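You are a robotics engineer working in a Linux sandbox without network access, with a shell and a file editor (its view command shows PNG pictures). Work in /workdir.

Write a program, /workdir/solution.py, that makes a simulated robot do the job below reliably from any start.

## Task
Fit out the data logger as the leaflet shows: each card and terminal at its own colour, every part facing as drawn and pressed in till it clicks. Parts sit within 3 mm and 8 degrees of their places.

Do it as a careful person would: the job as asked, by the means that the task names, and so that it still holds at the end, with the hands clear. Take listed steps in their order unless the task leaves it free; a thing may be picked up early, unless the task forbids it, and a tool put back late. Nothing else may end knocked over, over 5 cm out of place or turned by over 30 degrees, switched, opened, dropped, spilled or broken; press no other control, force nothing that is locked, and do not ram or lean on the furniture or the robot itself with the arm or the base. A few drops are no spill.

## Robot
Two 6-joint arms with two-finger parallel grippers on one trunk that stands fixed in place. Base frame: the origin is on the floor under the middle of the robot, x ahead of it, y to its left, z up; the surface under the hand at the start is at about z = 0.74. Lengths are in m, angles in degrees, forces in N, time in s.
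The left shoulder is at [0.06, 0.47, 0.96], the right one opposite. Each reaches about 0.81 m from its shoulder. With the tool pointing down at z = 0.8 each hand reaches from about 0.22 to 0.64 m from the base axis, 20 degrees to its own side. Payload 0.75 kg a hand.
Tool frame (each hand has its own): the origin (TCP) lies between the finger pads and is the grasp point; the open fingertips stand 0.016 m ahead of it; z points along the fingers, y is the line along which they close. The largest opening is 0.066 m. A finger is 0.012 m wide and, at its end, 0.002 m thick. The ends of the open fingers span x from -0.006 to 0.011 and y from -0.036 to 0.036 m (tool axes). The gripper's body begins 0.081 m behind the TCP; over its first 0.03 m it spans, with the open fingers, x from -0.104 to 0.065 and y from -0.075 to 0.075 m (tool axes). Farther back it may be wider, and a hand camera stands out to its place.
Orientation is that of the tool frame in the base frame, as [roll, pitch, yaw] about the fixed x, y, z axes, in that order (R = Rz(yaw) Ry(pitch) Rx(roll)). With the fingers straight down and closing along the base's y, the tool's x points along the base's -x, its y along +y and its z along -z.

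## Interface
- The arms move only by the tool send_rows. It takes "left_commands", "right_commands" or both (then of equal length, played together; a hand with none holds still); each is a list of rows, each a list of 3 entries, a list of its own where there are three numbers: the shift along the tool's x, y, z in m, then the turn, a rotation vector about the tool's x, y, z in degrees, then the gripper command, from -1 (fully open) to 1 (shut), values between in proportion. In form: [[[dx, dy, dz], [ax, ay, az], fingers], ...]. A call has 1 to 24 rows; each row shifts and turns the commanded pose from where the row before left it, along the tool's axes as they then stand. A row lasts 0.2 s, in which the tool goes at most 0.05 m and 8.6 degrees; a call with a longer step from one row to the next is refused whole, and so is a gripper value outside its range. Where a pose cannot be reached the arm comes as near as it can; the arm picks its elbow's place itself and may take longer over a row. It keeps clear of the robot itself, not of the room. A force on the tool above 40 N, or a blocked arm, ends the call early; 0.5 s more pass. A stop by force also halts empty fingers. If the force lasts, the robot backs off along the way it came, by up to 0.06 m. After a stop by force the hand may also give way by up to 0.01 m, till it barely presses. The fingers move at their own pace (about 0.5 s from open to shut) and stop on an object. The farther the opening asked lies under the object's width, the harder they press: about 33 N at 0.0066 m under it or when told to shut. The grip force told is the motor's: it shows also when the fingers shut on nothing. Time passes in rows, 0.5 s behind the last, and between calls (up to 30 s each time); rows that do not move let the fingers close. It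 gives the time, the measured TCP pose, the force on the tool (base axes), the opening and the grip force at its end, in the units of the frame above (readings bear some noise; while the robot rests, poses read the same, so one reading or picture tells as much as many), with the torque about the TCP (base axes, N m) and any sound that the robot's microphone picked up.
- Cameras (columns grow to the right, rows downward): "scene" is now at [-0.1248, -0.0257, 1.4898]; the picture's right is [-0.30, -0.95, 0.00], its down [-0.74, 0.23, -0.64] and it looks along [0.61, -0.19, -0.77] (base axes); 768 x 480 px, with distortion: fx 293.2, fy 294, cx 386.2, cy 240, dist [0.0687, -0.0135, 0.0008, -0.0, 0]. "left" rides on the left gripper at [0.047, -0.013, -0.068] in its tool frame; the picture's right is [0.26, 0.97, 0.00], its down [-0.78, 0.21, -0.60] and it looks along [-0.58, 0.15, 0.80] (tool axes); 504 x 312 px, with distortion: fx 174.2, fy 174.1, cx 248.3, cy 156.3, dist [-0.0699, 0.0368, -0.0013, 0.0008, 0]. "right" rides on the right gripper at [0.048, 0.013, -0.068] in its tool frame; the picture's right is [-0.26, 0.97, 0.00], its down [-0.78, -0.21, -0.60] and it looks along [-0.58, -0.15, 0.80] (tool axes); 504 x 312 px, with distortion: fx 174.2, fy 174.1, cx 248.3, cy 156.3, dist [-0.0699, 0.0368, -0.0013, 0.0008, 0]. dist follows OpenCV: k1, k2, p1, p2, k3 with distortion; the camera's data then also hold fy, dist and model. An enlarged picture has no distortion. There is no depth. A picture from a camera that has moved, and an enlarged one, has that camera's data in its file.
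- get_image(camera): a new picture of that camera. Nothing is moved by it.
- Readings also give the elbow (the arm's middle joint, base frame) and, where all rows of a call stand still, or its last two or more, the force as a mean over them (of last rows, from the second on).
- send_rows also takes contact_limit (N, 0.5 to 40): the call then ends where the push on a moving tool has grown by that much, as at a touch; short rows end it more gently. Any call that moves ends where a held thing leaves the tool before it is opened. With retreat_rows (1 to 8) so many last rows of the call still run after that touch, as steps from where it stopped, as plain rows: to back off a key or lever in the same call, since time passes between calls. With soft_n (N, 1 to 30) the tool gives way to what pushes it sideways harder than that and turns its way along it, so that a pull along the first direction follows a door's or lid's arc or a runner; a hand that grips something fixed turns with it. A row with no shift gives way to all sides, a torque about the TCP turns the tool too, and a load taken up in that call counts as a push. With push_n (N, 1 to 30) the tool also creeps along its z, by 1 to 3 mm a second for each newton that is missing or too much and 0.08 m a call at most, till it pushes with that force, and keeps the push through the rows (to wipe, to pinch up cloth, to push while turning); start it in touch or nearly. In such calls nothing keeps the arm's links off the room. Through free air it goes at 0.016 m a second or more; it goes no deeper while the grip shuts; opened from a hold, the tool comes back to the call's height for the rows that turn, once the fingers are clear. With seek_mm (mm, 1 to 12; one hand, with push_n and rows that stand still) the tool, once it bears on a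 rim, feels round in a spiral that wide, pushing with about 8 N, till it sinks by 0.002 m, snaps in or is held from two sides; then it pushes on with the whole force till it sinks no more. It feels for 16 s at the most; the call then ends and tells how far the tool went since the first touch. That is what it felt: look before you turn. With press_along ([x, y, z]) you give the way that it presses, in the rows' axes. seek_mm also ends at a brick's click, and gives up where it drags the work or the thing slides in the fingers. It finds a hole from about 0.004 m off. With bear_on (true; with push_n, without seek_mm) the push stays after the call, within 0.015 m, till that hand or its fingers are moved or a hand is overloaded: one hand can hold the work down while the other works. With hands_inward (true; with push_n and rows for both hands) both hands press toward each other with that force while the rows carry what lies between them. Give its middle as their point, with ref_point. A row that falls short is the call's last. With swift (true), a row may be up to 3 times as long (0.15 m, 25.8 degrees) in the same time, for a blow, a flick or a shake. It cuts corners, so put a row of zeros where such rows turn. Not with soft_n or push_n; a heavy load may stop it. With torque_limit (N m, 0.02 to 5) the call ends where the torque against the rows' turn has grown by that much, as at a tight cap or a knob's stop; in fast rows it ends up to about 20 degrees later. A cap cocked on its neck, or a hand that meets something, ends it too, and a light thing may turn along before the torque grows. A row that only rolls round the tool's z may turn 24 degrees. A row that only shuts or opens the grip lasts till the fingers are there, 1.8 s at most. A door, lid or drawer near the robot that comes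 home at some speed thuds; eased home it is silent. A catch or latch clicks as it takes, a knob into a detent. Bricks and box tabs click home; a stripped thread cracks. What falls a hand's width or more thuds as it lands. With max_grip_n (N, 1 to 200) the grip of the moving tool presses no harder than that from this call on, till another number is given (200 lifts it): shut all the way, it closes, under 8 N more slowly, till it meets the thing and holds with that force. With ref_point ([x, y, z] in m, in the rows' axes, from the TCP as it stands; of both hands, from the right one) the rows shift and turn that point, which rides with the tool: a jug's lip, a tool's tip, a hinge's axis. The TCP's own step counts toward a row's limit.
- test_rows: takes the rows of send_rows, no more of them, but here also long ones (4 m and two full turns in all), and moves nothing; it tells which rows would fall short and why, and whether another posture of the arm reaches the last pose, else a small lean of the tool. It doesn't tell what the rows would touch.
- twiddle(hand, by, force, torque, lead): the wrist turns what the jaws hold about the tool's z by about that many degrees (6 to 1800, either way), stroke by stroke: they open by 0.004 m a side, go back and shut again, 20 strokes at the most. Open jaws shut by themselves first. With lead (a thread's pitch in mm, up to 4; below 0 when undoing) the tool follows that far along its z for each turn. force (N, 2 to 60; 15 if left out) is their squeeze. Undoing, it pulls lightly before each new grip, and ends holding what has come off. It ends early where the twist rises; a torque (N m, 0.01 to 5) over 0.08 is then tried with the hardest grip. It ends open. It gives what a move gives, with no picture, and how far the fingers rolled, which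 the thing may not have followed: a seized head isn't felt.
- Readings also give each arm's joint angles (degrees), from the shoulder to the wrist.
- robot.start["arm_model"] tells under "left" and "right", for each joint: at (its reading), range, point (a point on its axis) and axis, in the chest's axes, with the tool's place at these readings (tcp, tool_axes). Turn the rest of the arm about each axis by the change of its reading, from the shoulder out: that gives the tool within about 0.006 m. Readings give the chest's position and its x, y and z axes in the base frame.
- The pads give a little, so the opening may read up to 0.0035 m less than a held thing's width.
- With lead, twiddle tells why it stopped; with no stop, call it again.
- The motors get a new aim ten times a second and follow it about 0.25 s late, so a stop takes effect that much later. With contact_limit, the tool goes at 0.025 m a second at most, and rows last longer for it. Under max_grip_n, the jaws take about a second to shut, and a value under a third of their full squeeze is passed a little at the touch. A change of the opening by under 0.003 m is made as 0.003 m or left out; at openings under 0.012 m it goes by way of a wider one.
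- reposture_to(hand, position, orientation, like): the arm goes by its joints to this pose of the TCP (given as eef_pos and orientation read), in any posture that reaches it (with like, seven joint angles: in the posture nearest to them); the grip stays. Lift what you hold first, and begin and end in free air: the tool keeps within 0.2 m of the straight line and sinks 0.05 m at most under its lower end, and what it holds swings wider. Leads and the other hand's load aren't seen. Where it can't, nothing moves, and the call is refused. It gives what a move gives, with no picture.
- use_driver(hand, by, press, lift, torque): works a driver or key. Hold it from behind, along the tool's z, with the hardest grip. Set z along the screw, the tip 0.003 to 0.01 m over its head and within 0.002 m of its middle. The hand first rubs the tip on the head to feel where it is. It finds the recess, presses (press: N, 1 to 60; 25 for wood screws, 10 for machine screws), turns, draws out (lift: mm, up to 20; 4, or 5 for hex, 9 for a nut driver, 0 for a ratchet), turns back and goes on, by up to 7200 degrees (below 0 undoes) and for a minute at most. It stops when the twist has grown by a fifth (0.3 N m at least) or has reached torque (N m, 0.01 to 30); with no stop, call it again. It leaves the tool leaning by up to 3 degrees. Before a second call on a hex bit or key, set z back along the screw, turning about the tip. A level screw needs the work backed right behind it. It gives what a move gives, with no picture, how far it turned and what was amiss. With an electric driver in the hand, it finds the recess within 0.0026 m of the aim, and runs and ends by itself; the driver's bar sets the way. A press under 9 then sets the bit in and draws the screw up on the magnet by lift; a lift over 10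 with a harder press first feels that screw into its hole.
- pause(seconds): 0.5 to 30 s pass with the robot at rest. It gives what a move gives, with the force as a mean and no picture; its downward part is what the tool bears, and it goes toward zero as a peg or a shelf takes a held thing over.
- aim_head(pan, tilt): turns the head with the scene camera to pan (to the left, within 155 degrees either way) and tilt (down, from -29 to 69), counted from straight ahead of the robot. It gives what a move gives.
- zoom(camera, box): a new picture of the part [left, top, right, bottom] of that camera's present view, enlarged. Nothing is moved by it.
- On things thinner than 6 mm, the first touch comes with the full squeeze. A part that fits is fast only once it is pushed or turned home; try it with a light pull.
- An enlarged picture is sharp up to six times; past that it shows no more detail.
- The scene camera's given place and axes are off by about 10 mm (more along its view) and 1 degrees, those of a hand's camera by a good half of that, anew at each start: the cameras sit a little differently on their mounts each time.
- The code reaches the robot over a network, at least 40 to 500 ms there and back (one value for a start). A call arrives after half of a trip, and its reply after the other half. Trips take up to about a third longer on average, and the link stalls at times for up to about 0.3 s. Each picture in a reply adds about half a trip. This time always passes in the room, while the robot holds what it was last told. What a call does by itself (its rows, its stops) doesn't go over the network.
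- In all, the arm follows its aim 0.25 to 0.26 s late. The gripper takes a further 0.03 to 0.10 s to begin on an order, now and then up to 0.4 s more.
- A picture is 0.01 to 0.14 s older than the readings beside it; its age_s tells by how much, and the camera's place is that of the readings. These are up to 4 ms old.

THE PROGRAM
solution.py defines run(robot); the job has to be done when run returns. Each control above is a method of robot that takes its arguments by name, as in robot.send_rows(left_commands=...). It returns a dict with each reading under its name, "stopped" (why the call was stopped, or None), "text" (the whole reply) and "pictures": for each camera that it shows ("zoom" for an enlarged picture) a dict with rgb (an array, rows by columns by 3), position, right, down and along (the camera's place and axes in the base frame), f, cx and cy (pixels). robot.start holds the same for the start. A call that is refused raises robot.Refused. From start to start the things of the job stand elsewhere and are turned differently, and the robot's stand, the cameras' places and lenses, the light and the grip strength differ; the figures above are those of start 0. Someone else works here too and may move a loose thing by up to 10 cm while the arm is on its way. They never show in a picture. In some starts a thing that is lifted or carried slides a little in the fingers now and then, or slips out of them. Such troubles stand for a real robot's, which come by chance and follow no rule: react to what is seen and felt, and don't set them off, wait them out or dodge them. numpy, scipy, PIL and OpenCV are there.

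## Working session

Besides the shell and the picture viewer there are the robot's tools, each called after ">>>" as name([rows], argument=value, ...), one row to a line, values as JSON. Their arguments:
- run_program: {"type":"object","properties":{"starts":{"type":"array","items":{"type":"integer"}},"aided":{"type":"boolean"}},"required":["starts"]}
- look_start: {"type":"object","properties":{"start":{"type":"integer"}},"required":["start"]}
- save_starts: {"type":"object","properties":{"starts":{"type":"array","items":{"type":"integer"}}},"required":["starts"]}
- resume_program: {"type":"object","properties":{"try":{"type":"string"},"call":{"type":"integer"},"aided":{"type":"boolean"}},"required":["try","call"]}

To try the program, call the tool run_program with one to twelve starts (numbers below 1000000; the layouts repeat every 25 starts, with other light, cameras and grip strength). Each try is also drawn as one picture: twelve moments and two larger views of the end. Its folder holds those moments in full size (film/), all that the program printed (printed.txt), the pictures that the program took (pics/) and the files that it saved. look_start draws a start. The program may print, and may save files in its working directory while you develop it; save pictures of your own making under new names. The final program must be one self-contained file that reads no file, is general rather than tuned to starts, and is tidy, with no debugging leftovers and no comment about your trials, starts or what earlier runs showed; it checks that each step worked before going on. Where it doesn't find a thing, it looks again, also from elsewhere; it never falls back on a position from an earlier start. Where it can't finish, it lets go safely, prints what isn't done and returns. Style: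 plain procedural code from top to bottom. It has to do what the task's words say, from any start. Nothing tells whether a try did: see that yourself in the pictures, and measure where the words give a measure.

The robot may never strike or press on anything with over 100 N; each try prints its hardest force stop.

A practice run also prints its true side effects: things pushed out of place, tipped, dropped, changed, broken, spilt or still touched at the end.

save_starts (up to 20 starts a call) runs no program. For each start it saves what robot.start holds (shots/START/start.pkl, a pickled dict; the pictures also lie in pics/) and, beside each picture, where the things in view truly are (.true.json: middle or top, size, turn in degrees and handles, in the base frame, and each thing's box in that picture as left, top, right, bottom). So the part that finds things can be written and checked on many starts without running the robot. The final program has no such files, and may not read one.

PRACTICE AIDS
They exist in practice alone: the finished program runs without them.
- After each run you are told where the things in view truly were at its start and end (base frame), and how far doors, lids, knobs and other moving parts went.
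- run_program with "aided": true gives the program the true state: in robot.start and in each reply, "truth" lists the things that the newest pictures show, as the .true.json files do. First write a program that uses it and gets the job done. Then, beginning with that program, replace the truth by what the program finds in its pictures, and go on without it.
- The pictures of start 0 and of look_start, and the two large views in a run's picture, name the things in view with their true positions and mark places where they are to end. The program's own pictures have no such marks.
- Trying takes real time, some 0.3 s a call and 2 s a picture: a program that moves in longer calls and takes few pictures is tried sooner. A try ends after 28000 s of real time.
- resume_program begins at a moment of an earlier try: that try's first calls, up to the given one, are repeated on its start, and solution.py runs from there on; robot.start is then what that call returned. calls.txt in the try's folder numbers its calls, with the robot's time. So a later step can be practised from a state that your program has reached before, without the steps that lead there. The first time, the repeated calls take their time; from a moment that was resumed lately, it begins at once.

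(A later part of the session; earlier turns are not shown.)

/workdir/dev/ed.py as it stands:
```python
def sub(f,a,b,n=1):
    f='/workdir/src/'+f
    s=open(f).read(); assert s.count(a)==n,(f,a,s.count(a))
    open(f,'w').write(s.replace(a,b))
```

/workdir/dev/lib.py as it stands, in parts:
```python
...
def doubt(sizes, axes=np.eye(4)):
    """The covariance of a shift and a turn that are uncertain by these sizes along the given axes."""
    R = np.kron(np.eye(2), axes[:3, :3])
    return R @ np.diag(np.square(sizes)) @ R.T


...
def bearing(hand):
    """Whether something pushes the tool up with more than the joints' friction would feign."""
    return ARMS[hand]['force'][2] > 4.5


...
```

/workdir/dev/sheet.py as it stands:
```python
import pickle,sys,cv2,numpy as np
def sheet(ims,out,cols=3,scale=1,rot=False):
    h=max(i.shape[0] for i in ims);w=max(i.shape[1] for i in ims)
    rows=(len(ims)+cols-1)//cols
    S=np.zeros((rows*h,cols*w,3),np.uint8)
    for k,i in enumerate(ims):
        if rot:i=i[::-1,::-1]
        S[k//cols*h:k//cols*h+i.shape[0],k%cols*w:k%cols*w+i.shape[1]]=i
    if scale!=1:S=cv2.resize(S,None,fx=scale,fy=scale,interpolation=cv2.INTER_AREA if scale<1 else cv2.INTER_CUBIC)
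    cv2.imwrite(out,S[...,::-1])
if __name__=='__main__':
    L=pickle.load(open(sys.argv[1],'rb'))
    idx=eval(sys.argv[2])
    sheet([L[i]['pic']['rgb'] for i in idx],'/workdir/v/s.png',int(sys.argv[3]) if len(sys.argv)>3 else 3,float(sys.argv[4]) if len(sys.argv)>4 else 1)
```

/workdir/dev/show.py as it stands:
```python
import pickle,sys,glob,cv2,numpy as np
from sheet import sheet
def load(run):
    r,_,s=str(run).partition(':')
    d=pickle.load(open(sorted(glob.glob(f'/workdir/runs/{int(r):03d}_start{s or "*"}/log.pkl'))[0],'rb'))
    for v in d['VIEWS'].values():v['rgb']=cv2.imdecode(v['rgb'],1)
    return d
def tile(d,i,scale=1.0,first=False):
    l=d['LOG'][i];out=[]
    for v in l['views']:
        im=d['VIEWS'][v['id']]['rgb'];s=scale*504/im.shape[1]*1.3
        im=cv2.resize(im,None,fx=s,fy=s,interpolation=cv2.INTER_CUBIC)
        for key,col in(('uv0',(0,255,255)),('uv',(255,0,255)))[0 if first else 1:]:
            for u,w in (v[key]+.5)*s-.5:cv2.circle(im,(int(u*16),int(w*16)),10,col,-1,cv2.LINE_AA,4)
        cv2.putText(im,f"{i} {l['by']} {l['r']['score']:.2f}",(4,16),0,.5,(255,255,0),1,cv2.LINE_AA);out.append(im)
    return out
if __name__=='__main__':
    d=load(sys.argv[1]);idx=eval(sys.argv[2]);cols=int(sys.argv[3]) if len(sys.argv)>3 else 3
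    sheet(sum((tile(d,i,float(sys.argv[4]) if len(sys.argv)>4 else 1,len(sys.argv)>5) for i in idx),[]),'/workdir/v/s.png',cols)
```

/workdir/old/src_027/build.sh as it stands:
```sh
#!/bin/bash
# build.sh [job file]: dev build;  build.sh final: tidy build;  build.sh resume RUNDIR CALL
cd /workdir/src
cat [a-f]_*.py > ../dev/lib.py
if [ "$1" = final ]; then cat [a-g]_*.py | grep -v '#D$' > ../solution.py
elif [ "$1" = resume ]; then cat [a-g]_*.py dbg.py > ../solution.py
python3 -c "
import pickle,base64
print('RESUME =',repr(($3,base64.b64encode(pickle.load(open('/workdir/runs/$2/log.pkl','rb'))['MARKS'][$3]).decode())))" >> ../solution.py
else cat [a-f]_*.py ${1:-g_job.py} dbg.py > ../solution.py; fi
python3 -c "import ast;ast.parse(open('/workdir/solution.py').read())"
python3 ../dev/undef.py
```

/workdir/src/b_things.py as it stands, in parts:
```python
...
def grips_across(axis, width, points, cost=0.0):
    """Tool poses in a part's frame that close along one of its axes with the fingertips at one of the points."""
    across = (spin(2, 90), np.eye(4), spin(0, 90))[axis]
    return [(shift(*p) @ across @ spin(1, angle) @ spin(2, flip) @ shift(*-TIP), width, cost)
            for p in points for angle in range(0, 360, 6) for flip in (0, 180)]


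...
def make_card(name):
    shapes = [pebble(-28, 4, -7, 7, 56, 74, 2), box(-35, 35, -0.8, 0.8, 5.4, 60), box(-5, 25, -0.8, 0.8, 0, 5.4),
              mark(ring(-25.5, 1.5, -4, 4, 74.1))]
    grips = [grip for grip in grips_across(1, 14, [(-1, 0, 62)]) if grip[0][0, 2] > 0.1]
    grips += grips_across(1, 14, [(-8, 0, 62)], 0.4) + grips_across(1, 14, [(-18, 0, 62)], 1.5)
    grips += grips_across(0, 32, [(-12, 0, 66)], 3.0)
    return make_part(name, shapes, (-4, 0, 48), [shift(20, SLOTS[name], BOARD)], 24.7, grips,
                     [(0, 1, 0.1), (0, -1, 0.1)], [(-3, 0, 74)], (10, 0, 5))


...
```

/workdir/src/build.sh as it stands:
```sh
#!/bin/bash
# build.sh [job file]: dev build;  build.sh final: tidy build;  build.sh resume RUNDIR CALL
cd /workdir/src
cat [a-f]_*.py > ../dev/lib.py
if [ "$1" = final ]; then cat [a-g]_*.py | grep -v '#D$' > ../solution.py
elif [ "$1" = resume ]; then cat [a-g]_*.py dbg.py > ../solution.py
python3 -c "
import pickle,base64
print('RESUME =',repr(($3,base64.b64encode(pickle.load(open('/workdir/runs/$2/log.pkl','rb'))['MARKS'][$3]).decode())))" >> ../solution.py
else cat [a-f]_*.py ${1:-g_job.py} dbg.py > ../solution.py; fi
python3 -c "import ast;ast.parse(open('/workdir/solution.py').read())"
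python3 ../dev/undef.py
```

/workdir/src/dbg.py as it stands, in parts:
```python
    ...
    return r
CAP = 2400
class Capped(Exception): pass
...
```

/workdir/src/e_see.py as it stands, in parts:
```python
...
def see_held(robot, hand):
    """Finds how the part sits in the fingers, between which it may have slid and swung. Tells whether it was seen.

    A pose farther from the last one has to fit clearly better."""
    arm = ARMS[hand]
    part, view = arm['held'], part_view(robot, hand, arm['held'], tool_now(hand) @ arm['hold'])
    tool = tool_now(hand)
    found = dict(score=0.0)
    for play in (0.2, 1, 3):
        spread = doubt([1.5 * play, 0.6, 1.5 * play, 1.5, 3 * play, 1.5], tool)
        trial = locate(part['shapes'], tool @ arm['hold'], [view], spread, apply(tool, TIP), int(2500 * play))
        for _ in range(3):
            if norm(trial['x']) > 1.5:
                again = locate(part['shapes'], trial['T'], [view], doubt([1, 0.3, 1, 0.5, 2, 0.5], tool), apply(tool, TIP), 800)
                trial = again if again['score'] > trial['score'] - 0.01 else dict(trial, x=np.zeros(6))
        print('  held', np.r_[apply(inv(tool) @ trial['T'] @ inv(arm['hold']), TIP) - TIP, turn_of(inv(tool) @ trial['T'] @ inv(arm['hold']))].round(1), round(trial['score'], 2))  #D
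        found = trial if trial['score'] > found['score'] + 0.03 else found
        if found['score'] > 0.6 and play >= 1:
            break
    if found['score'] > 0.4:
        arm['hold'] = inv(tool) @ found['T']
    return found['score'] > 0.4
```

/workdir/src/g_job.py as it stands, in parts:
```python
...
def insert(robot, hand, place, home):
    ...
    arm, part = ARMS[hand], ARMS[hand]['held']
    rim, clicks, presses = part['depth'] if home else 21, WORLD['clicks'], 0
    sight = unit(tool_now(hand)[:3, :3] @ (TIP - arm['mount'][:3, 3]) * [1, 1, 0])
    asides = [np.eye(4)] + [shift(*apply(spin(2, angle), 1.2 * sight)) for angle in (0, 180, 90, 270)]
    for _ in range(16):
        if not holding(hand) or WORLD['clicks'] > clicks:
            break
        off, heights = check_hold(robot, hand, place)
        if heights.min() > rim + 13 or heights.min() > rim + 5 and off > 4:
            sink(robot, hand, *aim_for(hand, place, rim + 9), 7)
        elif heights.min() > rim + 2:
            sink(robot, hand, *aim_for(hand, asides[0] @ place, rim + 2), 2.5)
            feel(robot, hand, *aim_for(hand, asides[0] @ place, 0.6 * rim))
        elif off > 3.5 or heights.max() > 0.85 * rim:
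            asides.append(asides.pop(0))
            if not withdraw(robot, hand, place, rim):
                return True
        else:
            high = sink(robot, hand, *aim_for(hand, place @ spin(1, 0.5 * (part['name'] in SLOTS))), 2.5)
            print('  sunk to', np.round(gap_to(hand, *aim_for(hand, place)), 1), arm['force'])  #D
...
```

```bash
cd /workdir/src; PYTHONPATH=../dev python3 - <<'E'
from ed import sub
sub('b_things.py','''    grips += grips_across(0, 32, [(-12, 0, 66)], 3.0)
''','''    grips += grips_across(0, 32, [(-12, 0, 66)], 3.0)
    grips = [(G, width, cost + (G[2, 0] < 0)) for G, width, cost in grips]  # the camera sees it better from above
''')
sub('e_see.py','''        spread = doubt([1.5 * play, 0.6, 1.5 * play, 1.5, 3 * play, 1.5], tool)
''','''        spread = doubt(np.minimum(play, [9, 1, 9, 1, 9, 1]) * [1.5, 0.6, 1.5, 1.5, 3, 1.5], tool)
''')
E
./build.sh; cd ..; grep -n -B12 -A14 "  stop \|jump stop" runs/027_start4/printed.txt | sed -e 's/  */ /g; s/\[ /[/g; s/ \]/]/g' | cut -c1-170
```

```text
unused globals ['make_card', 'make_terminal']
1184- [290] bearings left [-0.2 0. 0.3 0.1 -0.2 -0.2] 0.5 prior [0.7 0.7 0.8 0.2 0.3 0.2]
1185- [291] [292] held [1.5 -0.8 -1.4 1.9 2.6 1.1] 0.44
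1186- [293] [294] held [1.6 -0.2 -1.5 -0.6 2.5 -0.2] 0.43
1187- misfit [3.2 15.9] [1. -3.5 -0.5]
1188- sink [2.8 6.1] [2.3 1.6 6.4] [0.3 -2.8 -0.2] [8.7 7.8 30.7] [5. 2.6 1.6 2.9 0.2 0.4]
1189- feel [2.6 11.1] [2.1 1.4 11.4] [-0.6 -1.9 -0.1] [5.8 9.8 29.9] [5.2 2.6 1.6 2.8 0.3 0.6]
1190- feel [2.5 11.1] [2.1 1.4 11.4] [-1. -1.6 0.1] [10.1 7.3 28.8] [5.3 2.7 1.5 2.8 0.5 0.5]
1191- feel [2.4 11.1] [1.9 1.4 11.4] [-1.1 -1.5 0.2] [8.7 10. 28.5] [5.5 2.7 1.5 2.9 0.6 0.4]
1192- feel [2.3 11.1] [1.8 1.4 11.4] [-1.1 -1.4 0.2] [8.4 10.3 27.9] [5.6 2.7 1.6 2.9 0.5 0.3]
1193- feel [2.1 11.] [1.7 1.3 11.3] [-1.1 -1.3 0.2] [8.2 10.9 28.4] [5.7 2.7 1.7 3. 0.2 0.2]
1194- feel [2. 11.] [1.6 1.1 11.3] [-1.2 -1.3 0.2] [7.7 10.6 29.2] [5.8 2.8 1.6 3. 0.4 0.]
1195- feel [1.8 10.9] [1.5 1.1 11.2] [-1.2 -1.2 -0.1] [10.1 8.6 30.7] [5.9 2.8 1.6 2.9 0.6 0.3]
1196: stop left [10.4 7.9 29.9] [6.1 2.8 1.7 2.7 0.7 0.5] None
1197- [295] bearings left [-0.2 -0.2 0.3 0.1 -0.1 -0.2] 0.49 prior [0.8 0.8 0.9 0.3 0.3 0.3]
1198- [296] [297] held [-2.6 0.3 2.4 1.5 -3.2 -0.5] 0.47
1199- [298] [299] held [-2.6 0.3 2.4 1.5 -3.2 -0.5] 0.47
1200- misfit [1.5 12.6] [0.1 2.1 0.3]
1201- sink [1.4 3.] [0.3 1.3 3.2] [0.4 1.3 0.3] [3.9 -3.3 7.2] [0.1 -0.9 -0.1 -0. -0.4 -0.]
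1202- sink [1.3 3.1] [0.7 1. 3.2] [0.4 0.8 0.2] [2.1 -2. 7.9] [0.2 -0.7 -0.2 -0. -0.5 0.]
1203- feel [1.3 8.1] [0.8 0.9 8.3] [0.4 0.8 0.1] [0.2 -0.8 5.2] [0.3 -0.8 -0. -0.2 -0.6 0.2]
1204- feel [1.7 8.1] [1.6 0.2 8.2] [0.2 0.6 0.] [1.2 0.3 3.9] [0.5 -0.8 0. -0.4 -0.4 0.4]
1205- feel [2.1 8.] [2.1 0.4 8.] [0.4 0.2 -0.] [3.3 -1.9 9.1] [0.5 -0.7 0.2 -0.2 -0.6 0.4]
1206- feel [2.1 8.] [2. 0.3 8.] [0.3 0.1 0.2] [-0.5 3.9 5.6] [0.6 -0.6 0.1 -0. -0.1 0.3]
1207- feel [2.1 8.1] [2. 0.4 8.1] [0.3 0.1 0.3] [2.6 -1.8 5.3] [0.7 -0.6 0.1 0. -0.1 0.1]
1208- feel [2.2 8.1] [2.1 0.4 8.1] [0.3 0.1 0.4] [3.7 -1.4 6.] [0.7 -0.6 0.1 0.2 0.1 -0.1]
1209- feel [2. 8.1] [2. 0.3 8.2] [0.4 0. -0.1] [6.6 -3.8 6.2] [0.7 -0.6 0.1 0.4 0.2 0.1]
1210- feel [2. 8.1] [1.9 0.3 8.2] [0.2 0.2 -0.2] [2.8 -0.9 3.2] [0.8 -0.6 0.1 0.1 0.5 0.5]
```

```bash
cd /workdir/src; PYTHONPATH=../dev python3 - <<'E'
from ed import sub
sub('g_job.py','''        if heights.min() > rim + 13 or heights.min() > rim + 5 and off > 4:
''','''        clear = 0 if bearing(hand) else heights.min() - rim
        if clear > 13 or clear > 5 and off > 4:
''')
sub('g_job.py','''        elif heights.min() > rim + 2:
''','''        elif clear > 2:
''')
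sub('dbg.py','CAP = 2400','CAP = 3500')
E
./build.sh; mkdir -p ../old/src_028; cp *.py build.sh ../old/src_028/
```

```text
unused globals ['make_card', 'make_terminal']
```

>>> run_program(starts=[0,1,2,5,7,9,10,11])

```text
start 0: the program ran to its end; ended at 1584 s after 1148 calls; force stops 0; side effects: none; picture: runs/028_start0/film.png
truly, at the start (base frame, m): power card middle [0.543, 0.137, 0.785], turned -90.0 degrees; processor card middle [0.543, 0.217, 0.785], turned -90.0 degrees; input card middle [0.543, 0.097, 0.785], turned -90.0 degrees; memory card middle [0.543, 0.177, 0.785], turned -90.0 degrees; card retainer middle [0.563, -0.31, 0.753], turned -121.0 degrees; radio module middle [0.524, -0.189, 0.76], turned 52.0 degrees; two way terminal middle [0.266, -0.13, 0.746], turned -87.0 degrees; three way terminal middle [0.428, -0.148, 0.754], turned 142.0 degrees; four way terminal middle [0.443, -0.279, 0.754], turned 50.0 degrees; red work t-shirt middle [0.527, -0.512, 0.784], its own corners (two of the hem, then the upper outer ends) [[0.433, -0.52, 0.743], [0.537, -0.494, 0.742], [0.446, -0.637, 0.752], [0.459, -0.453, 0.741]], the middle of its top edge [0.636, -0.544, 0.744], 12% lying open; logger chassis middle [0.543, -0.045, 0.793], turned -90.0 degrees; logger assembly jig middle [0.535, -0.045, 0.755], turned -90.0 degrees; yellow bench cloth middle [0.738, 0.645, 0.764], its own corners [[0.802, 0.673, 0.742], [0.807, 0.585, 0.761], [0.679, 0.571, 0.754], [0.803, 0.756, 0.741]], 17% lying open
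truly, at the end (base frame, m): power card middle [0.564, 0.016, 0.807], turned -90.0 degrees; processor card middle [0.564, -0.012, 0.807], turned -90.0 degrees; input card middle [0.564, -0.039, 0.807], turned -89.0 degrees; memory card middle [0.565, -0.067, 0.807], turned -90.0 degrees; card retainer middle [0.588, -0.025, 0.836], turned 90.0 degrees; radio module middle [0.572, -0.121, 0.795], turned -90.0 degrees; two way terminal middle [0.494, 0.017, 0.782], turned -90.0 degrees; three way terminal middle [0.494, -0.027, 0.782], turned -90.0 degrees; four way terminal middle [0.494, -0.079, 0.782], turned -90.0 degrees; red work t-shirt middle [0.527, -0.512, 0.784], its own corners (two of the hem, then the upper outer ends) [[0.433, -0.52, 0.743], [0.537, -0.494, 0.742], [0.446, -0.637, 0.752], [0.459, -0.453, 0.741]], the middle of its top edge [0.636, -0.544, 0.744], 12% lying open
                                                                                                                                                                                                                                                                                                                                                                                                                                                                                                                                                                                                                                                                                                                                                                                                                                                                                                                                                                                                                                                                                                                                                                                                                                                                                                                                                                                                                                                                                                                                                  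                                                                                                                                                                                                                                                                                                                                                                                                                                                                                                                                                                                                                                                                                                                                                                                                                                                                                                                                                                                                    .
cpu 144 pictures 204 calls 1148 not done []

start 1: the program ran to its end; ended at 1450 s after 1227 calls; force stops 0; side effects: none; picture: runs/028_start1/film.png
truly, at the start (base frame, m): power card middle [0.543, 0.187, 0.785], turned -90.0 degrees; processor card middle [0.543, 0.267, 0.785], turned -90.0 degrees; input card middle [0.543, 0.147, 0.785], turned -90.0 degrees; memory card middle [0.543, 0.227, 0.785], turned -90.0 degrees; card retainer middle [0.652, -0.186, 0.753], turned -77.0 degrees; radio module middle [0.645, -0.318, 0.752], turned -79.0 degrees; two way terminal middle [0.435, -0.209, 0.754], turned -17.0 degrees; three way terminal middle [0.455, -0.064, 0.754], turned -84.0 degrees; four way terminal middle [0.438, -0.272, 0.754], turned 99.0 degrees; logger chassis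 middle [0.543, 0.005, 0.793], turned -90.0 degrees; logger assembly jig middle [0.535, 0.005, 0.755], turned -90.0 degrees; red work t-shirt middle [0.527, -0.462, 0.784], its own corners (two of the hem, then the upper outer ends) [[0.434, -0.47, 0.743], [0.537, -0.444, 0.742], [0.446, -0.587, 0.752], [0.459, -0.403, 0.741]], the middle of its top edge [0.636, -0.493, 0.744], 12% lying open
truly, at the end (base frame, m): power card middle [0.565, 0.066, 0.808], turned -90.0 degrees; processor card middle [0.564, 0.038, 0.807], turned -90.0 degrees; input card middle [0.565, 0.009, 0.808], turned -90.0 degrees; memory card middle [0.565, -0.018, 0.807], turned -90.0 degrees; card retainer middle [0.589, 0.024, 0.836], turned 90.0 degrees; radio module middle [0.573, -0.072, 0.795], turned -91.0 degrees; two way terminal middle [0.495, 0.066, 0.782], turned -89.0 degrees; three way terminal middle [0.495, 0.022, 0.782], turned -89.0 degrees; four way terminal middle [0.495, -0.03, 0.782], turned -90.0 degrees; red work t-shirt middle [0.527, -0.462, 0.784], its own corners (two of the hem, then the upper outer ends) [[0.434, -0.47, 0.743], [0.537, -0.444, 0.742], [0.446, -0.587, 0.752], [0.459, -0.403, 0.741]], the middle of its top edge [0.636, -0.493, 0.744], 12% lying open
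                                                                                                                                                                                                                                                                                                                                                                                                                                                                                                                                                                                                                                                                                                                                                                                                                                                                                                                                                                                                                                                                                                                                                                                                                                                                                                                                                                                                                                                                                                                                                                                                                                                                                                                                                                                                                                                                                                                                                                                                                                                                                                                                                                                                                                                                                                                                                                                                                                                                                                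                                                      .
cpu 143 pictures 210 calls 1227 not done []

start 2: the program ran to its end; ended at 3203 s after 2281 calls; force stops 0; side effects: none; picture: runs/028_start2/film.png
truly, at the start (base frame, m): power card middle [0.543, 0.187, 0.785], turned -90.0 degrees; processor card middle [0.543, 0.267, 0.785], turned -90.0 degrees; input card middle [0.543, 0.147, 0.785], turned -90.0 degrees; memory card middle [0.543, 0.227, 0.785], turned -90.0 degrees; card retainer middle [0.643, -0.235, 0.753], turned 178.0 degrees; radio module middle [0.435, 0.116, 0.76], turned -34.0 degrees; two way terminal middle [0.456, -0.119, 0.754], turned -101.0 degrees; three way terminal middle [0.421, -0.092, 0.754], turned 76.0 degrees; four way terminal middle [0.458, -0.236, 0.754], turned -73.0 degrees; red work t-shirt middle [0.527, -0.462, 0.784], its own corners (two of the hem, then the upper outer ends) [[0.433, -0.47, 0.743], [0.537, -0.444, 0.742], [0.446, -0.587, 0.752], [0.459, -0.403, 0.741]], the middle of its top edge [0.636, -0.494, 0.744], 12% lying open; logger chassis middle [0.543, 0.005, 0.793], turned -90.0 degrees; logger assembly jig middle [0.535, 0.005, 0.755], turned -90.0 degrees
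truly, at the end (base frame, m): power card middle [0.568, 0.064, 0.807], turned -91.0 degrees; processor card middle [0.568, 0.037, 0.807], turned -90.0 degrees; input card middle [0.569, 0.008, 0.808], turned -90.0 degrees; memory card middle [0.568, -0.02, 0.807], turned -90.0 degrees; card retainer middle [0.592, 0.022, 0.836], turned -90.0 degrees; radio module middle [0.576, -0.074, 0.795], turned -90.0 degrees; two way terminal middle [0.498, 0.065, 0.782], turned -90.0 degrees; three way terminal middle [0.498, 0.021, 0.782], turned -90.0 degrees; four way terminal middle [0.498, -0.031, 0.782], turned -90.0 degrees; red work t-shirt middle [0.527, -0.462, 0.784], its own corners (two of the hem, then the upper outer ends) [[0.433, -0.47, 0.743], [0.537, -0.444, 0.742], [0.446, -0.587, 0.752], [0.459, -0.403, 0.741]], the middle of its top edge [0.636, -0.494, 0.744], 12% lying open
                                                                                                                                                                                                                                                                                                                                                                                                                                                                                                                                                                                                                                                                                                                                                                                                                                                                                                                                                                                                                                                                                                                                                                                                                                                                                                                                                                                                                                                                                                                                                      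                                                                                                                                                                                                                                                                                                                                                                                                                                                                                                                                                                                                                                                                                                                                                                                                                                                                                                                                                                                                .
cpu 532 pictures 456 calls 2281 not done []

start 5: the program ran to its end; ended at 703 s after 560 calls; force stops 0; side effects: none; picture: runs/028_start5/film.png
truly, at the start (base frame, m): power card middle [0.543, 0.137, 0.785], turned -90.0 degrees; processor card middle [0.543, 0.217, 0.785], turned -90.0 degrees; input card middle [0.543, 0.097, 0.785], turned -90.0 degrees; memory card middle [0.543, 0.177, 0.785], turned -90.0 degrees; card retainer middle [0.666, -0.269, 0.75], turned 100.0 degrees; radio module middle [0.52, -0.282, 0.76], turned 178.0 degrees; two way terminal middle [0.398, -0.217, 0.747], turned -39.0 degrees; three way terminal middle [0.436, -0.146, 0.754], turned 179.0 degrees; four way terminal middle [0.34, -0.211, 0.746], turned 88.0 degrees; logger chassis middle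 [0.543, -0.045, 0.793], turned -90.0 degrees; logger assembly jig middle [0.535, -0.045, 0.755], turned -90.0 degrees; red work t-shirt middle [0.527, -0.512, 0.784], its own corners (two of the hem, then the upper outer ends) [[0.433, -0.52, 0.743], [0.537, -0.494, 0.742], [0.446, -0.637, 0.752], [0.459, -0.453, 0.741]], the middle of its top edge [0.636, -0.544, 0.744], 12% lying open
truly, at the end (base frame, m): power card middle [0.564, 0.016, 0.807], turned -90.0 degrees; processor card middle [0.564, -0.012, 0.807], turned -90.0 degrees; input card middle [0.564, -0.039, 0.807], turned -90.0 degrees; memory card middle [0.564, -0.067, 0.808], turned -90.0 degrees; card retainer middle [0.663, -0.267, 0.745], turned 90.0 degrees; radio module middle [0.52, -0.282, 0.76], turned 178.0 degrees; two way terminal middle [0.398, -0.217, 0.747], turned -39.0 degrees; three way terminal middle [0.436, -0.146, 0.754], turned 179.0 degrees; four way terminal middle [0.34, -0.211, 0.746], turned 88.0 degrees; red work t-shirt middle [0.527, -0.512, 0.784], its own corners (two of the hem, then the upper outer ends) [[0.433, -0.52, 0.743], [0.537, -0.494, 0.742], [0.446, -0.637, 0.752], [0.459, -0.453, 0.741]], the middle of its top edge [0.636, -0.544, 0.744], 12% lying open
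                                                                                                                                                                                                                                                                                                                                                                                                                                                                                                                                                                                                                                                                                                                                                                                                                                                                                                                                                                                                                                                                                                                                                                                                                                                                                                                                                                                                                                                                                                                                                                                                                                                                                                                                                                                                                                                                                                                                                                                                                                                                                                                                                                                                                                                                                                                                                                                                                                                         .
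cpu 166 pictures 130 calls 560 not done ['card retainer', 'radio module', 'two way terminal', 'three way terminal', 'four way terminal']

start 7: the program ran to its end; ended at 1259 s after 1033 calls; force stops 0; side effects: none; picture: runs/028_start7/film.png
truly, at the start (base frame, m): power card middle [0.543, 0.087, 0.785], turned -90.0 degrees; processor card middle [0.543, 0.167, 0.785], turned -90.0 degrees; input card middle [0.543, 0.047, 0.785], turned -90.0 degrees; memory card middle [0.543, 0.127, 0.785], turned -90.0 degrees; card retainer middle [0.535, -0.362, 0.753], turned 88.0 degrees; radio module middle [0.565, -0.238, 0.76], turned 56.0 degrees; two way terminal middle [0.449, -0.347, 0.754], turned 19.0 degrees; three way terminal middle [0.505, -0.264, 0.754], turned -70.0 degrees; four way terminal middle [0.404, -0.391, 0.751], turned 68.0 degrees; red work t-shirt middle [0.527, -0.562, 0.784], its own corners (two of the hem, then the upper outer ends) [[0.433, -0.57, 0.743], [0.537, -0.544, 0.742], [0.446, -0.687, 0.752], [0.459, -0.503, 0.741]], the middle of its top edge [0.636, -0.594, 0.744], 12% lying open; logger chassis middle [0.543, -0.095, 0.793], turned -90.0 degrees; logger assembly jig middle [0.535, -0.095, 0.755], turned -90.0 degrees
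truly, at the end (base frame, m): power card middle [0.564, -0.032, 0.807], turned -90.0 degrees; processor card middle [0.564, -0.06, 0.807], turned -90.0 degrees; input card middle [0.564, -0.087, 0.807], turned -90.0 degrees; memory card middle [0.565, -0.116, 0.807], turned -90.0 degrees; card retainer middle [0.588, -0.074, 0.836], turned -90.0 degrees; radio module middle [0.572, -0.17, 0.795], turned -90.0 degrees; two way terminal middle [0.494, -0.032, 0.782], turned -90.0 degrees; three way terminal middle [0.494, -0.076, 0.782], turned -90.0 degrees; four way terminal middle [0.494, -0.128, 0.782], turned -90.0 degrees; red work t-shirt middle [0.527, -0.562, 0.784], its own corners (two of the hem, then the upper outer ends) [[0.433, -0.57, 0.743], [0.537, -0.544, 0.742], [0.446, -0.687, 0.752], [0.459, -0.503, 0.741]], the middle of its top edge [0.636, -0.594, 0.744], 12% lying open
                                                                                                                                                                                                                                                                                                                                                                                                                                                                                                                                                                                                                                                                                                                                                                                                                                                                                                                                                                                                                                                                                                                                                                                                                                                                                                                                                                                                                                                                                                                                                 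                                                                                                                                                                                                                                                                                                                                                                                                                                                                                                                                                                                                                                                                                                                                                                                                                                                                                                                                                                                                     .
cpu 124 pictures 182 calls 1033 not done []

start 9: the program ran to its end; ended at 1684 s after 1376 calls; force stops 0; side effects: none; picture: runs/028_start9/film.png
truly, at the start (base frame, m): power card middle [0.543, 0.187, 0.785], turned -90.0 degrees; processor card middle [0.543, 0.267, 0.785], turned -90.0 degrees; input card middle [0.543, 0.147, 0.785], turned -90.0 degrees; memory card middle [0.543, 0.227, 0.785], turned -90.0 degrees; card retainer middle [0.603, -0.265, 0.753], turned 104.0 degrees; radio module middle [0.513, -0.186, 0.76], turned -43.0 degrees; two way terminal middle [0.367, -0.264, 0.746], turned 80.0 degrees; three way terminal middle [0.431, -0.152, 0.754], turned 144.0 degrees; four way terminal middle [0.456, -0.275, 0.754], turned -22.0 degrees; red work t-shirt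 middle [0.527, -0.462, 0.784], its own corners (two of the hem, then the upper outer ends) [[0.433, -0.47, 0.743], [0.537, -0.444, 0.742], [0.446, -0.587, 0.752], [0.459, -0.403, 0.741]], the middle of its top edge [0.636, -0.494, 0.744], 12% lying open; logger chassis middle [0.543, 0.005, 0.793], turned -90.0 degrees; logger assembly jig middle [0.535, 0.005, 0.755], turned -90.0 degrees
truly, at the end (base frame, m): power card middle [0.565, 0.066, 0.807], turned -89.0 degrees; processor card middle [0.565, 0.038, 0.807], turned -90.0 degrees; input card middle [0.565, 0.01, 0.807], turned -90.0 degrees; memory card middle [0.565, -0.019, 0.807], turned -90.0 degrees; card retainer middle [0.589, 0.024, 0.836], turned 90.0 degrees; radio module middle [0.573, -0.072, 0.795], turned -89.0 degrees; two way terminal middle [0.495, 0.066, 0.782], turned -89.0 degrees; three way terminal middle [0.495, 0.022, 0.782], turned -90.0 degrees; four way terminal middle [0.495, -0.03, 0.782], turned -90.0 degrees; red work t-shirt middle [0.527, -0.462, 0.784], its own corners (two of the hem, then the upper outer ends) [[0.433, -0.47, 0.743], [0.537, -0.444, 0.742], [0.446, -0.587, 0.752], [0.459, -0.403, 0.741]], the middle of its top edge [0.636, -0.494, 0.744], 12% lying open
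                                                                                                                                                                                                                                                                                                                                                                                                                                                                                                                                                                                                                                                                                                                                                                                                                                                                                                                                                                                                                                                                                                                                                                                                                                                                                                                                                                                                                                                                                                                                                                                                                                                                                                                                                                                                                                                                                                                                                                                                                                                                                                                                                                                                                                                                                                                                                                                                                                                                                                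                                                      .
cpu 143 pictures 225 calls 1376 not done []

start 10: the program ran to its end; ended at 1439 s after 960 calls; force stops 0; side effects: none; picture: runs/028_start10/film.png
truly, at the start (base frame, m): power card middle [0.543, 0.187, 0.785], turned -90.0 degrees; processor card middle [0.543, 0.267, 0.785], turned -90.0 degrees; input card middle [0.543, 0.147, 0.785], turned -90.0 degrees; memory card middle [0.543, 0.227, 0.785], turned -90.0 degrees; card retainer middle [0.528, -0.284, 0.753], turned -102.0 degrees; radio module middle [0.436, 0.091, 0.76], turned 88.0 degrees; two way terminal middle [0.427, -0.245, 0.754], turned 66.0 degrees; three way terminal middle [0.501, -0.124, 0.754], turned -64.0 degrees; four way terminal middle [0.467, -0.282, 0.754], turned -23.0 degrees; red work t-shirt middle [0.527, -0.462, 0.784], its own corners (two of the hem, then the upper outer ends) [[0.434, -0.47, 0.743], [0.537, -0.444, 0.742], [0.446, -0.587, 0.752], [0.459, -0.403, 0.741]], the middle of its top edge [0.636, -0.493, 0.744], 12% lying open; logger chassis middle [0.543, 0.005, 0.793], turned -90.0 degrees; logger assembly jig middle [0.535, 0.005, 0.755], turned -90.0 degrees
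truly, at the end (base frame, m): power card middle [0.564, 0.066, 0.807], turned -90.0 degrees; processor card middle [0.564, 0.038, 0.807], turned -90.0 degrees; input card middle [0.564, 0.01, 0.807], turned -90.0 degrees; memory card middle [0.564, -0.017, 0.808], turned -90.0 degrees; card retainer middle [0.588, 0.024, 0.836], turned 90.0 degrees; radio module middle [0.572, -0.072, 0.795], turned -89.0 degrees; two way terminal middle [0.494, 0.066, 0.782], turned -90.0 degrees; three way terminal middle [0.494, 0.022, 0.782], turned -90.0 degrees; four way terminal middle [0.494, -0.03, 0.782], turned -90.0 degrees; red work t-shirt middle [0.527, -0.462, 0.784], its own corners (two of the hem, then the upper outer ends) [[0.434, -0.47, 0.743], [0.537, -0.444, 0.742], [0.446, -0.587, 0.752], [0.459, -0.403, 0.741]], the middle of its top edge [0.636, -0.493, 0.744], 12% lying open
                                                                                                                                                                                                                                                                                                                                                                                                                                                                                                                                                                                                                                                                                                                                                                                                                                                                                                                                                                                                                                                                                                                                                                                                                                                                                                                                                                                                                                                                                                                                                        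                                                                                                                                                                                                                                                                                                                                                                                                                                                                                                                                                                                                                                                                                                                                                                                                                                                                                                                                                                                               .
cpu 110 pictures 173 calls 960 not done []

start 11: the program ran to its end; ended at 1267 s after 946 calls; force stops 1, the hardest at 40 N; side effects: none; picture: runs/028_start11/film.png
truly, at the start (base frame, m): power card middle [0.543, 0.187, 0.785], turned -90.0 degrees; processor card middle [0.543, 0.267, 0.785], turned -90.0 degrees; input card middle [0.543, 0.147, 0.785], turned -90.0 degrees; memory card middle [0.543, 0.227, 0.785], turned -90.0 degrees; card retainer middle [0.552, -0.238, 0.753], turned -26.0 degrees; radio module middle [0.409, 0.118, 0.76], turned 142.0 degrees; two way terminal middle [0.457, -0.128, 0.754], turned -122.0 degrees; three way terminal middle [0.421, -0.043, 0.754], turned 119.0 degrees; four way terminal middle [0.405, -0.241, 0.751], turned -177.0 degrees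; logger chassis middle [0.543, 0.005, 0.793], turned -90.0 degrees; logger assembly jig middle [0.535, 0.005, 0.755], turned -90.0 degrees; red work t-shirt middle [0.527, -0.462, 0.784], its own corners (two of the hem, then the upper outer ends) [[0.433, -0.47, 0.743], [0.537, -0.444, 0.742], [0.446, -0.587, 0.752], [0.459, -0.403, 0.741]], the middle of its top edge [0.636, -0.494, 0.744], 12% lying open
truly, at the end (base frame, m): power card middle [0.564, 0.066, 0.807], turned -90.0 degrees; processor card middle [0.565, 0.038, 0.807], turned -90.0 degrees; input card middle [0.564, 0.01, 0.807], turned -90.0 degrees; memory card middle [0.565, -0.018, 0.807], turned -90.0 degrees; card retainer middle [0.589, 0.024, 0.836], turned 90.0 degrees; radio module middle [0.573, -0.072, 0.795], turned -90.0 degrees; two way terminal middle [0.495, 0.066, 0.782], turned -90.0 degrees; three way terminal middle [0.495, 0.022, 0.782], turned -90.0 degrees; four way terminal middle [0.495, -0.03, 0.782], turned -90.0 degrees; red work t-shirt middle [0.527, -0.462, 0.784], its own corners (two of the hem, then the upper outer ends) [[0.433, -0.47, 0.743], [0.537, -0.444, 0.742], [0.446, -0.587, 0.752], [0.459, -0.403, 0.741]], the middle of its top edge [0.636, -0.494, 0.744], 12% lying open
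                                                                                                                                                                                                                                                                                                                                                                                                                                                                                                                                                                                                                                                                                                                                                                                                                                                                                                                                                                                                                                                                                                                                                                                                                                                                                                                                                                                                                                                                                                                                                                                                                                                                                                                                                                                                                                                                                                                                                                                                                                                                                                                                                                                                                                                                                                                                                                                                                                                                                                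                                                       .
cpu 112 pictures 165 calls 946 not done []
```

```bash
cd /workdir; python3 dev/st.py 28 2>/dev/null | grep -v "looks [13] ups 0"
```

```text
028_start0
   processor home                   l [-18 0 62] [0.74 -0.01 -0.67] up0.75       looks 6 ups 1 calls 127 SNAP
   card reta                                                                     looks 0 ups 0 calls 27 tip SNAP
028_start1
   input car home                   l [-18 0 62] [0.74 0. -0.67] up0.74          looks 8 ups 2 calls 147 SNAP
   card reta home                   l [0 54 5] [0. -0.74 -0.67] up0.74           looks 9 ups 2 calls 108 SNAP
   card reta                                                                     looks 0 ups 0 calls 107 tip tip tip
   radio mod home                   r [11 0 35] [0.29 0.82 -0.5] up-0.47         looks 8 ups 2 calls 106 SNAP
   three way home                   l [0 0 14] [0.5 0. -0.87] up-0.51            looks 9 ups 2 calls 117 SNAP
028_start10
   card reta home                   l [0 -54 5] [-0.01 -0.74 -0.67] up0.74       looks 11 ups 3 calls 141 
   card reta                                                                     looks 0 ups 0 calls 24 tip SNAP
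028_start11
   processor home                   l [-18 0 62] [0.74 -0. -0.67] up0.74         looks 6 ups 1 calls 133 SNAP
   card reta home                   r [0 -54 5] [0. 0.74 -0.67] up0.74           looks 8 ups 3 calls 101 ref SNAP STOP
028_start2
   memory ca home                   l [-18 0 62] [0.81 0.01 -0.59] up0.81        looks 19 ups 5 calls 285 
   input car home                   l [-18 0 62] [0.67 0.01 -0.74] up0.67        looks 32 ups 8 calls 358 jig
   input car home                                                                looks 0 ups 0 calls 12 
   input car home                                                                looks 0 ups 0 calls 70 
   processor home                   l [-1 0 62] [0.67 0.01 -0.74] up0.67         looks 7 ups 2 calls 146 SNAP
   input car home                                                                looks 0 ups 0 calls 11 jig
   input car home                   l [-18 0 62] [0.74 0.01 -0.67] up0.74        looks 19 ups 7 calls 303 
   input car home                   l [-18 0 62] [0.67 0.01 -0.74] up0.75        looks 12 ups 4 calls 212 SNAP
   card reta home                   l [0 54 5] [0.01 -0.74 -0.67] up0.74         looks 2 ups 0 calls 69 SNAP
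028_start5
   card reta (-42, -10) [330 60 740 r [0 -20 5] [0. 0.5 -0.87] up-0.52           looks 0 ups 0 calls 22 WIDTH
   card reta home                                                                looks 0 ups 0 calls 10 
   card reta home                                                                looks 0 ups 0 calls 9 
   card reta home                                                                looks 0 ups 0 calls 9 
   card reta home                                                                looks 0 ups 0 calls 11 
028_start7
028_start9
   input car home                   l [-18 0 62] [0.74 0. -0.67] up0.74          looks 9 ups 2 calls 169 SNAP
   processor home                   l [-18 0 62] [0.74 0. -0.67] up0.74          looks 8 ups 2 calls 165 SNAP
   power car home                   l [-18 0 62] [0.74 0. -0.67] up0.74          looks 6 ups 1 calls 151 SNAP
   card reta home                   l [0 -54 5] [0. -0.74 -0.67] up-0.74         looks 9 ups 2 calls 140 
   card reta                                                                     looks 0 ups 0 calls 23 jig tip SNAP
   two way t home                   l [0 0 14] [0.31 0. -0.95] up-0.32           looks 9 ups 2 calls 133 SNAP
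   four way  home                   r [0 0 14] [0.41 0. -0.91] up-0.42           looks 0 ups 0 calls 9 
```

View /workdir/runs/028_start5/film.png

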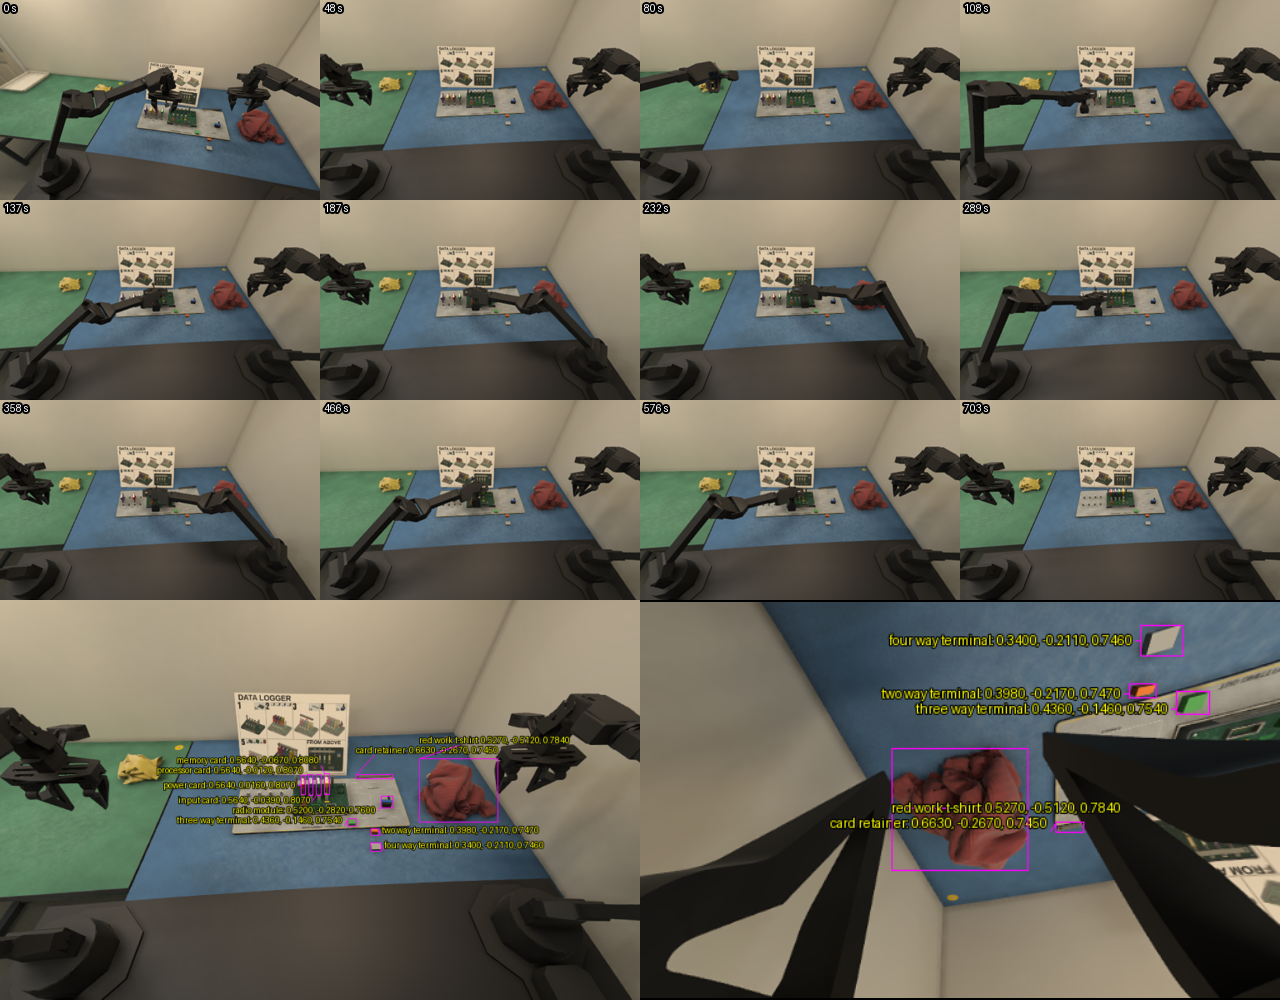

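```bash
cd /workdir; n=$(grep -n "== card retainer" runs/028_start5/printed.txt | head -1 | cut -d: -f1); sed -n "$n,+45p" runs/028_start5/printed.txt | sed -e 's/  */ /g; s/\[ /[/g; s/ \]/]/g' | cut -c1-170
```

```text
== card retainer
-- call 499 cpu 107
 [266] [267] scores card retainer [0.6]
 found card retainer 0.6 [668.3 -259. 749.5] [-22. 2. -169.] False inf
 plan card retainer 21.6 9.8 (-42, -10) [330. 60. 740.]
 right tips [0. -20. 5.] closing [1. 0. -0.] along [-0.3 0.49 -0.82] [0. 0.5 -0.87] x up -0.52
 travel right [10. 57. 52. 40. 54. -63.] lift [0. 0. 0. 0.] short 0.0
 [269] seen [-3.1 -4.5 -2.2 -0.5 0.1 0.7] [0.72] 0.72
 sink [3.3 17.2] [2.2 2.5 17.2] [-0.3 -0.1 -0.4] [-9.3 -0.9 2.2] [-0.3 -0.4 -0.6 0.8 0. -0.5]
 sink [3.4 12.4] [2.7 2.1 12.4] [0.3 -0.5 -0.] [1.6 -0.5 1.4] [-0.2 -0.1 -0.8 -0. 0.4 0.3]
 sink [1.4 -1.] [-1.1 0.8 -1.] [-0.1 0.8 0.] [-8.4 -1.2 3.] [-0.3 -0.6 -0.5 0.3 -0.1 -0.3]
 sink [0.4 -0.8] [0.4 -0. -0.8] [-0.1 0.7 0.1] [-9.3 -1.8 2.] [-0.2 -0.8 0.1 0.4 -0.4 -0.6]
 sink [0.8 12.4] [0.8 0.1 12.4] [-0.1 0.2 0.4] [2.5 1.1 0.5] [-0.1 -0.6 -0.1 0.2 -0.2 -0.]
 sink [0.6 8.7] [0.2 -0.5 8.7] [-0.1 0.3 0.2] [-4.2 -0.8 1.8] [-0. -0.5 -0.5 0.1 0. 0.1]
 sink [1.5 5.7] [-0.7 -1.3 5.7] [-0.3 0.5 0.3] [-3.7 -1. 2.5] [0. -0.3 -0.4 0.4 -0.4 -0.2]
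 sink [2.4 -0.7] [-1.6 -1.7 -0.7] [-0.4 0.8 0.1] [-7.3 -1.5 1.8] [0.1 -0.5 -0.4 0.7 -0.6 -0.5]
 sink [1.2 -0.1] [1.2 -0.3 -0.1] [0. -0.1 0.2] [-1.6 0.2 1.7] [0.1 -0.6 -0.3 0.3 -0.3 0.1]
 sink [1.3 -3.] [-1.2 -0.4 -3.] [0. 0.4 -0.] [-5. -1.1 1.] [0.1 -0.5 -0.9 0. 0.1 0.3]
 at grip [-1.2 -0.4 -3.] [0. 0.4 -0.]
 width 0.0
 glid 40 [1.7 -0.4 42.1] [-0.2 -0.5 -0.1] 53.0
 travel right [-5. -20. 116. 3. 84. -4.] lift [0. 0. 0. 0.] short 0.0
-- call 521 cpu 109
 [270] [271] scores card retainer [0.37]
 scores card retainer [0.28 0.59 0.59 0.59 0.1 0.28 0.21 0.54 0.04 0.16 0.02 0.12 0.13 0.03]
 found card retainer 0.61 [664.2 -257.1 745.2] [2. 0. -180.] False inf
 plan card retainer inf inf (0, 0) home
-- call 531 cpu 136
 [303] [304] scores card retainer [0.6]
 found card retainer 0.6 [663.9 -257. 745.5] [3. -0. -180.] False inf
 travel right [19. 30. 65. 3. 84. 5.] lift [0. 0. 0. 0.] short 0.0
 scores card retainer [0.69]
 found card retainer 0.69 [660.7 -261.9 749.7] [47. -3. -174.] False inf
 travel right [-5. -20. 116. 3. 84. -4.] lift [0. 0. 0. 0.] short 0.0
 plan card retainer inf inf (0, 0) home
== card retainer
-- call 540 cpu 138
 [308] [309] scores card retainer [0.48]
 scores card retainer [0.58 0.58 0.13 0.23 0.14 0.09 0.26 0.17 0.21 0.05 0.43 0.03 0.56 0.05]
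 found card retainer 0.6 [663.1 -256.8 746.2] [2. 1. -179.] False inf
 plan card retainer inf inf (0, 0) home
-- call 549 cpu 165
 [341] [342] scores card retainer [0.59]
 found card retainer 0.59 [663.6 -257. 745.8] [3. 1. -179.] False inf
 travel right [19. 30. 66. 3. 84. 5.] lift [0. 0. 0. 0.] short 0.0
 scores card retainer [0.67]
```

```bash
cd /workdir; python3 dev/show.py 28:5 "[267,269,271,304]" 2 1.1
```

```text
(no output)
```

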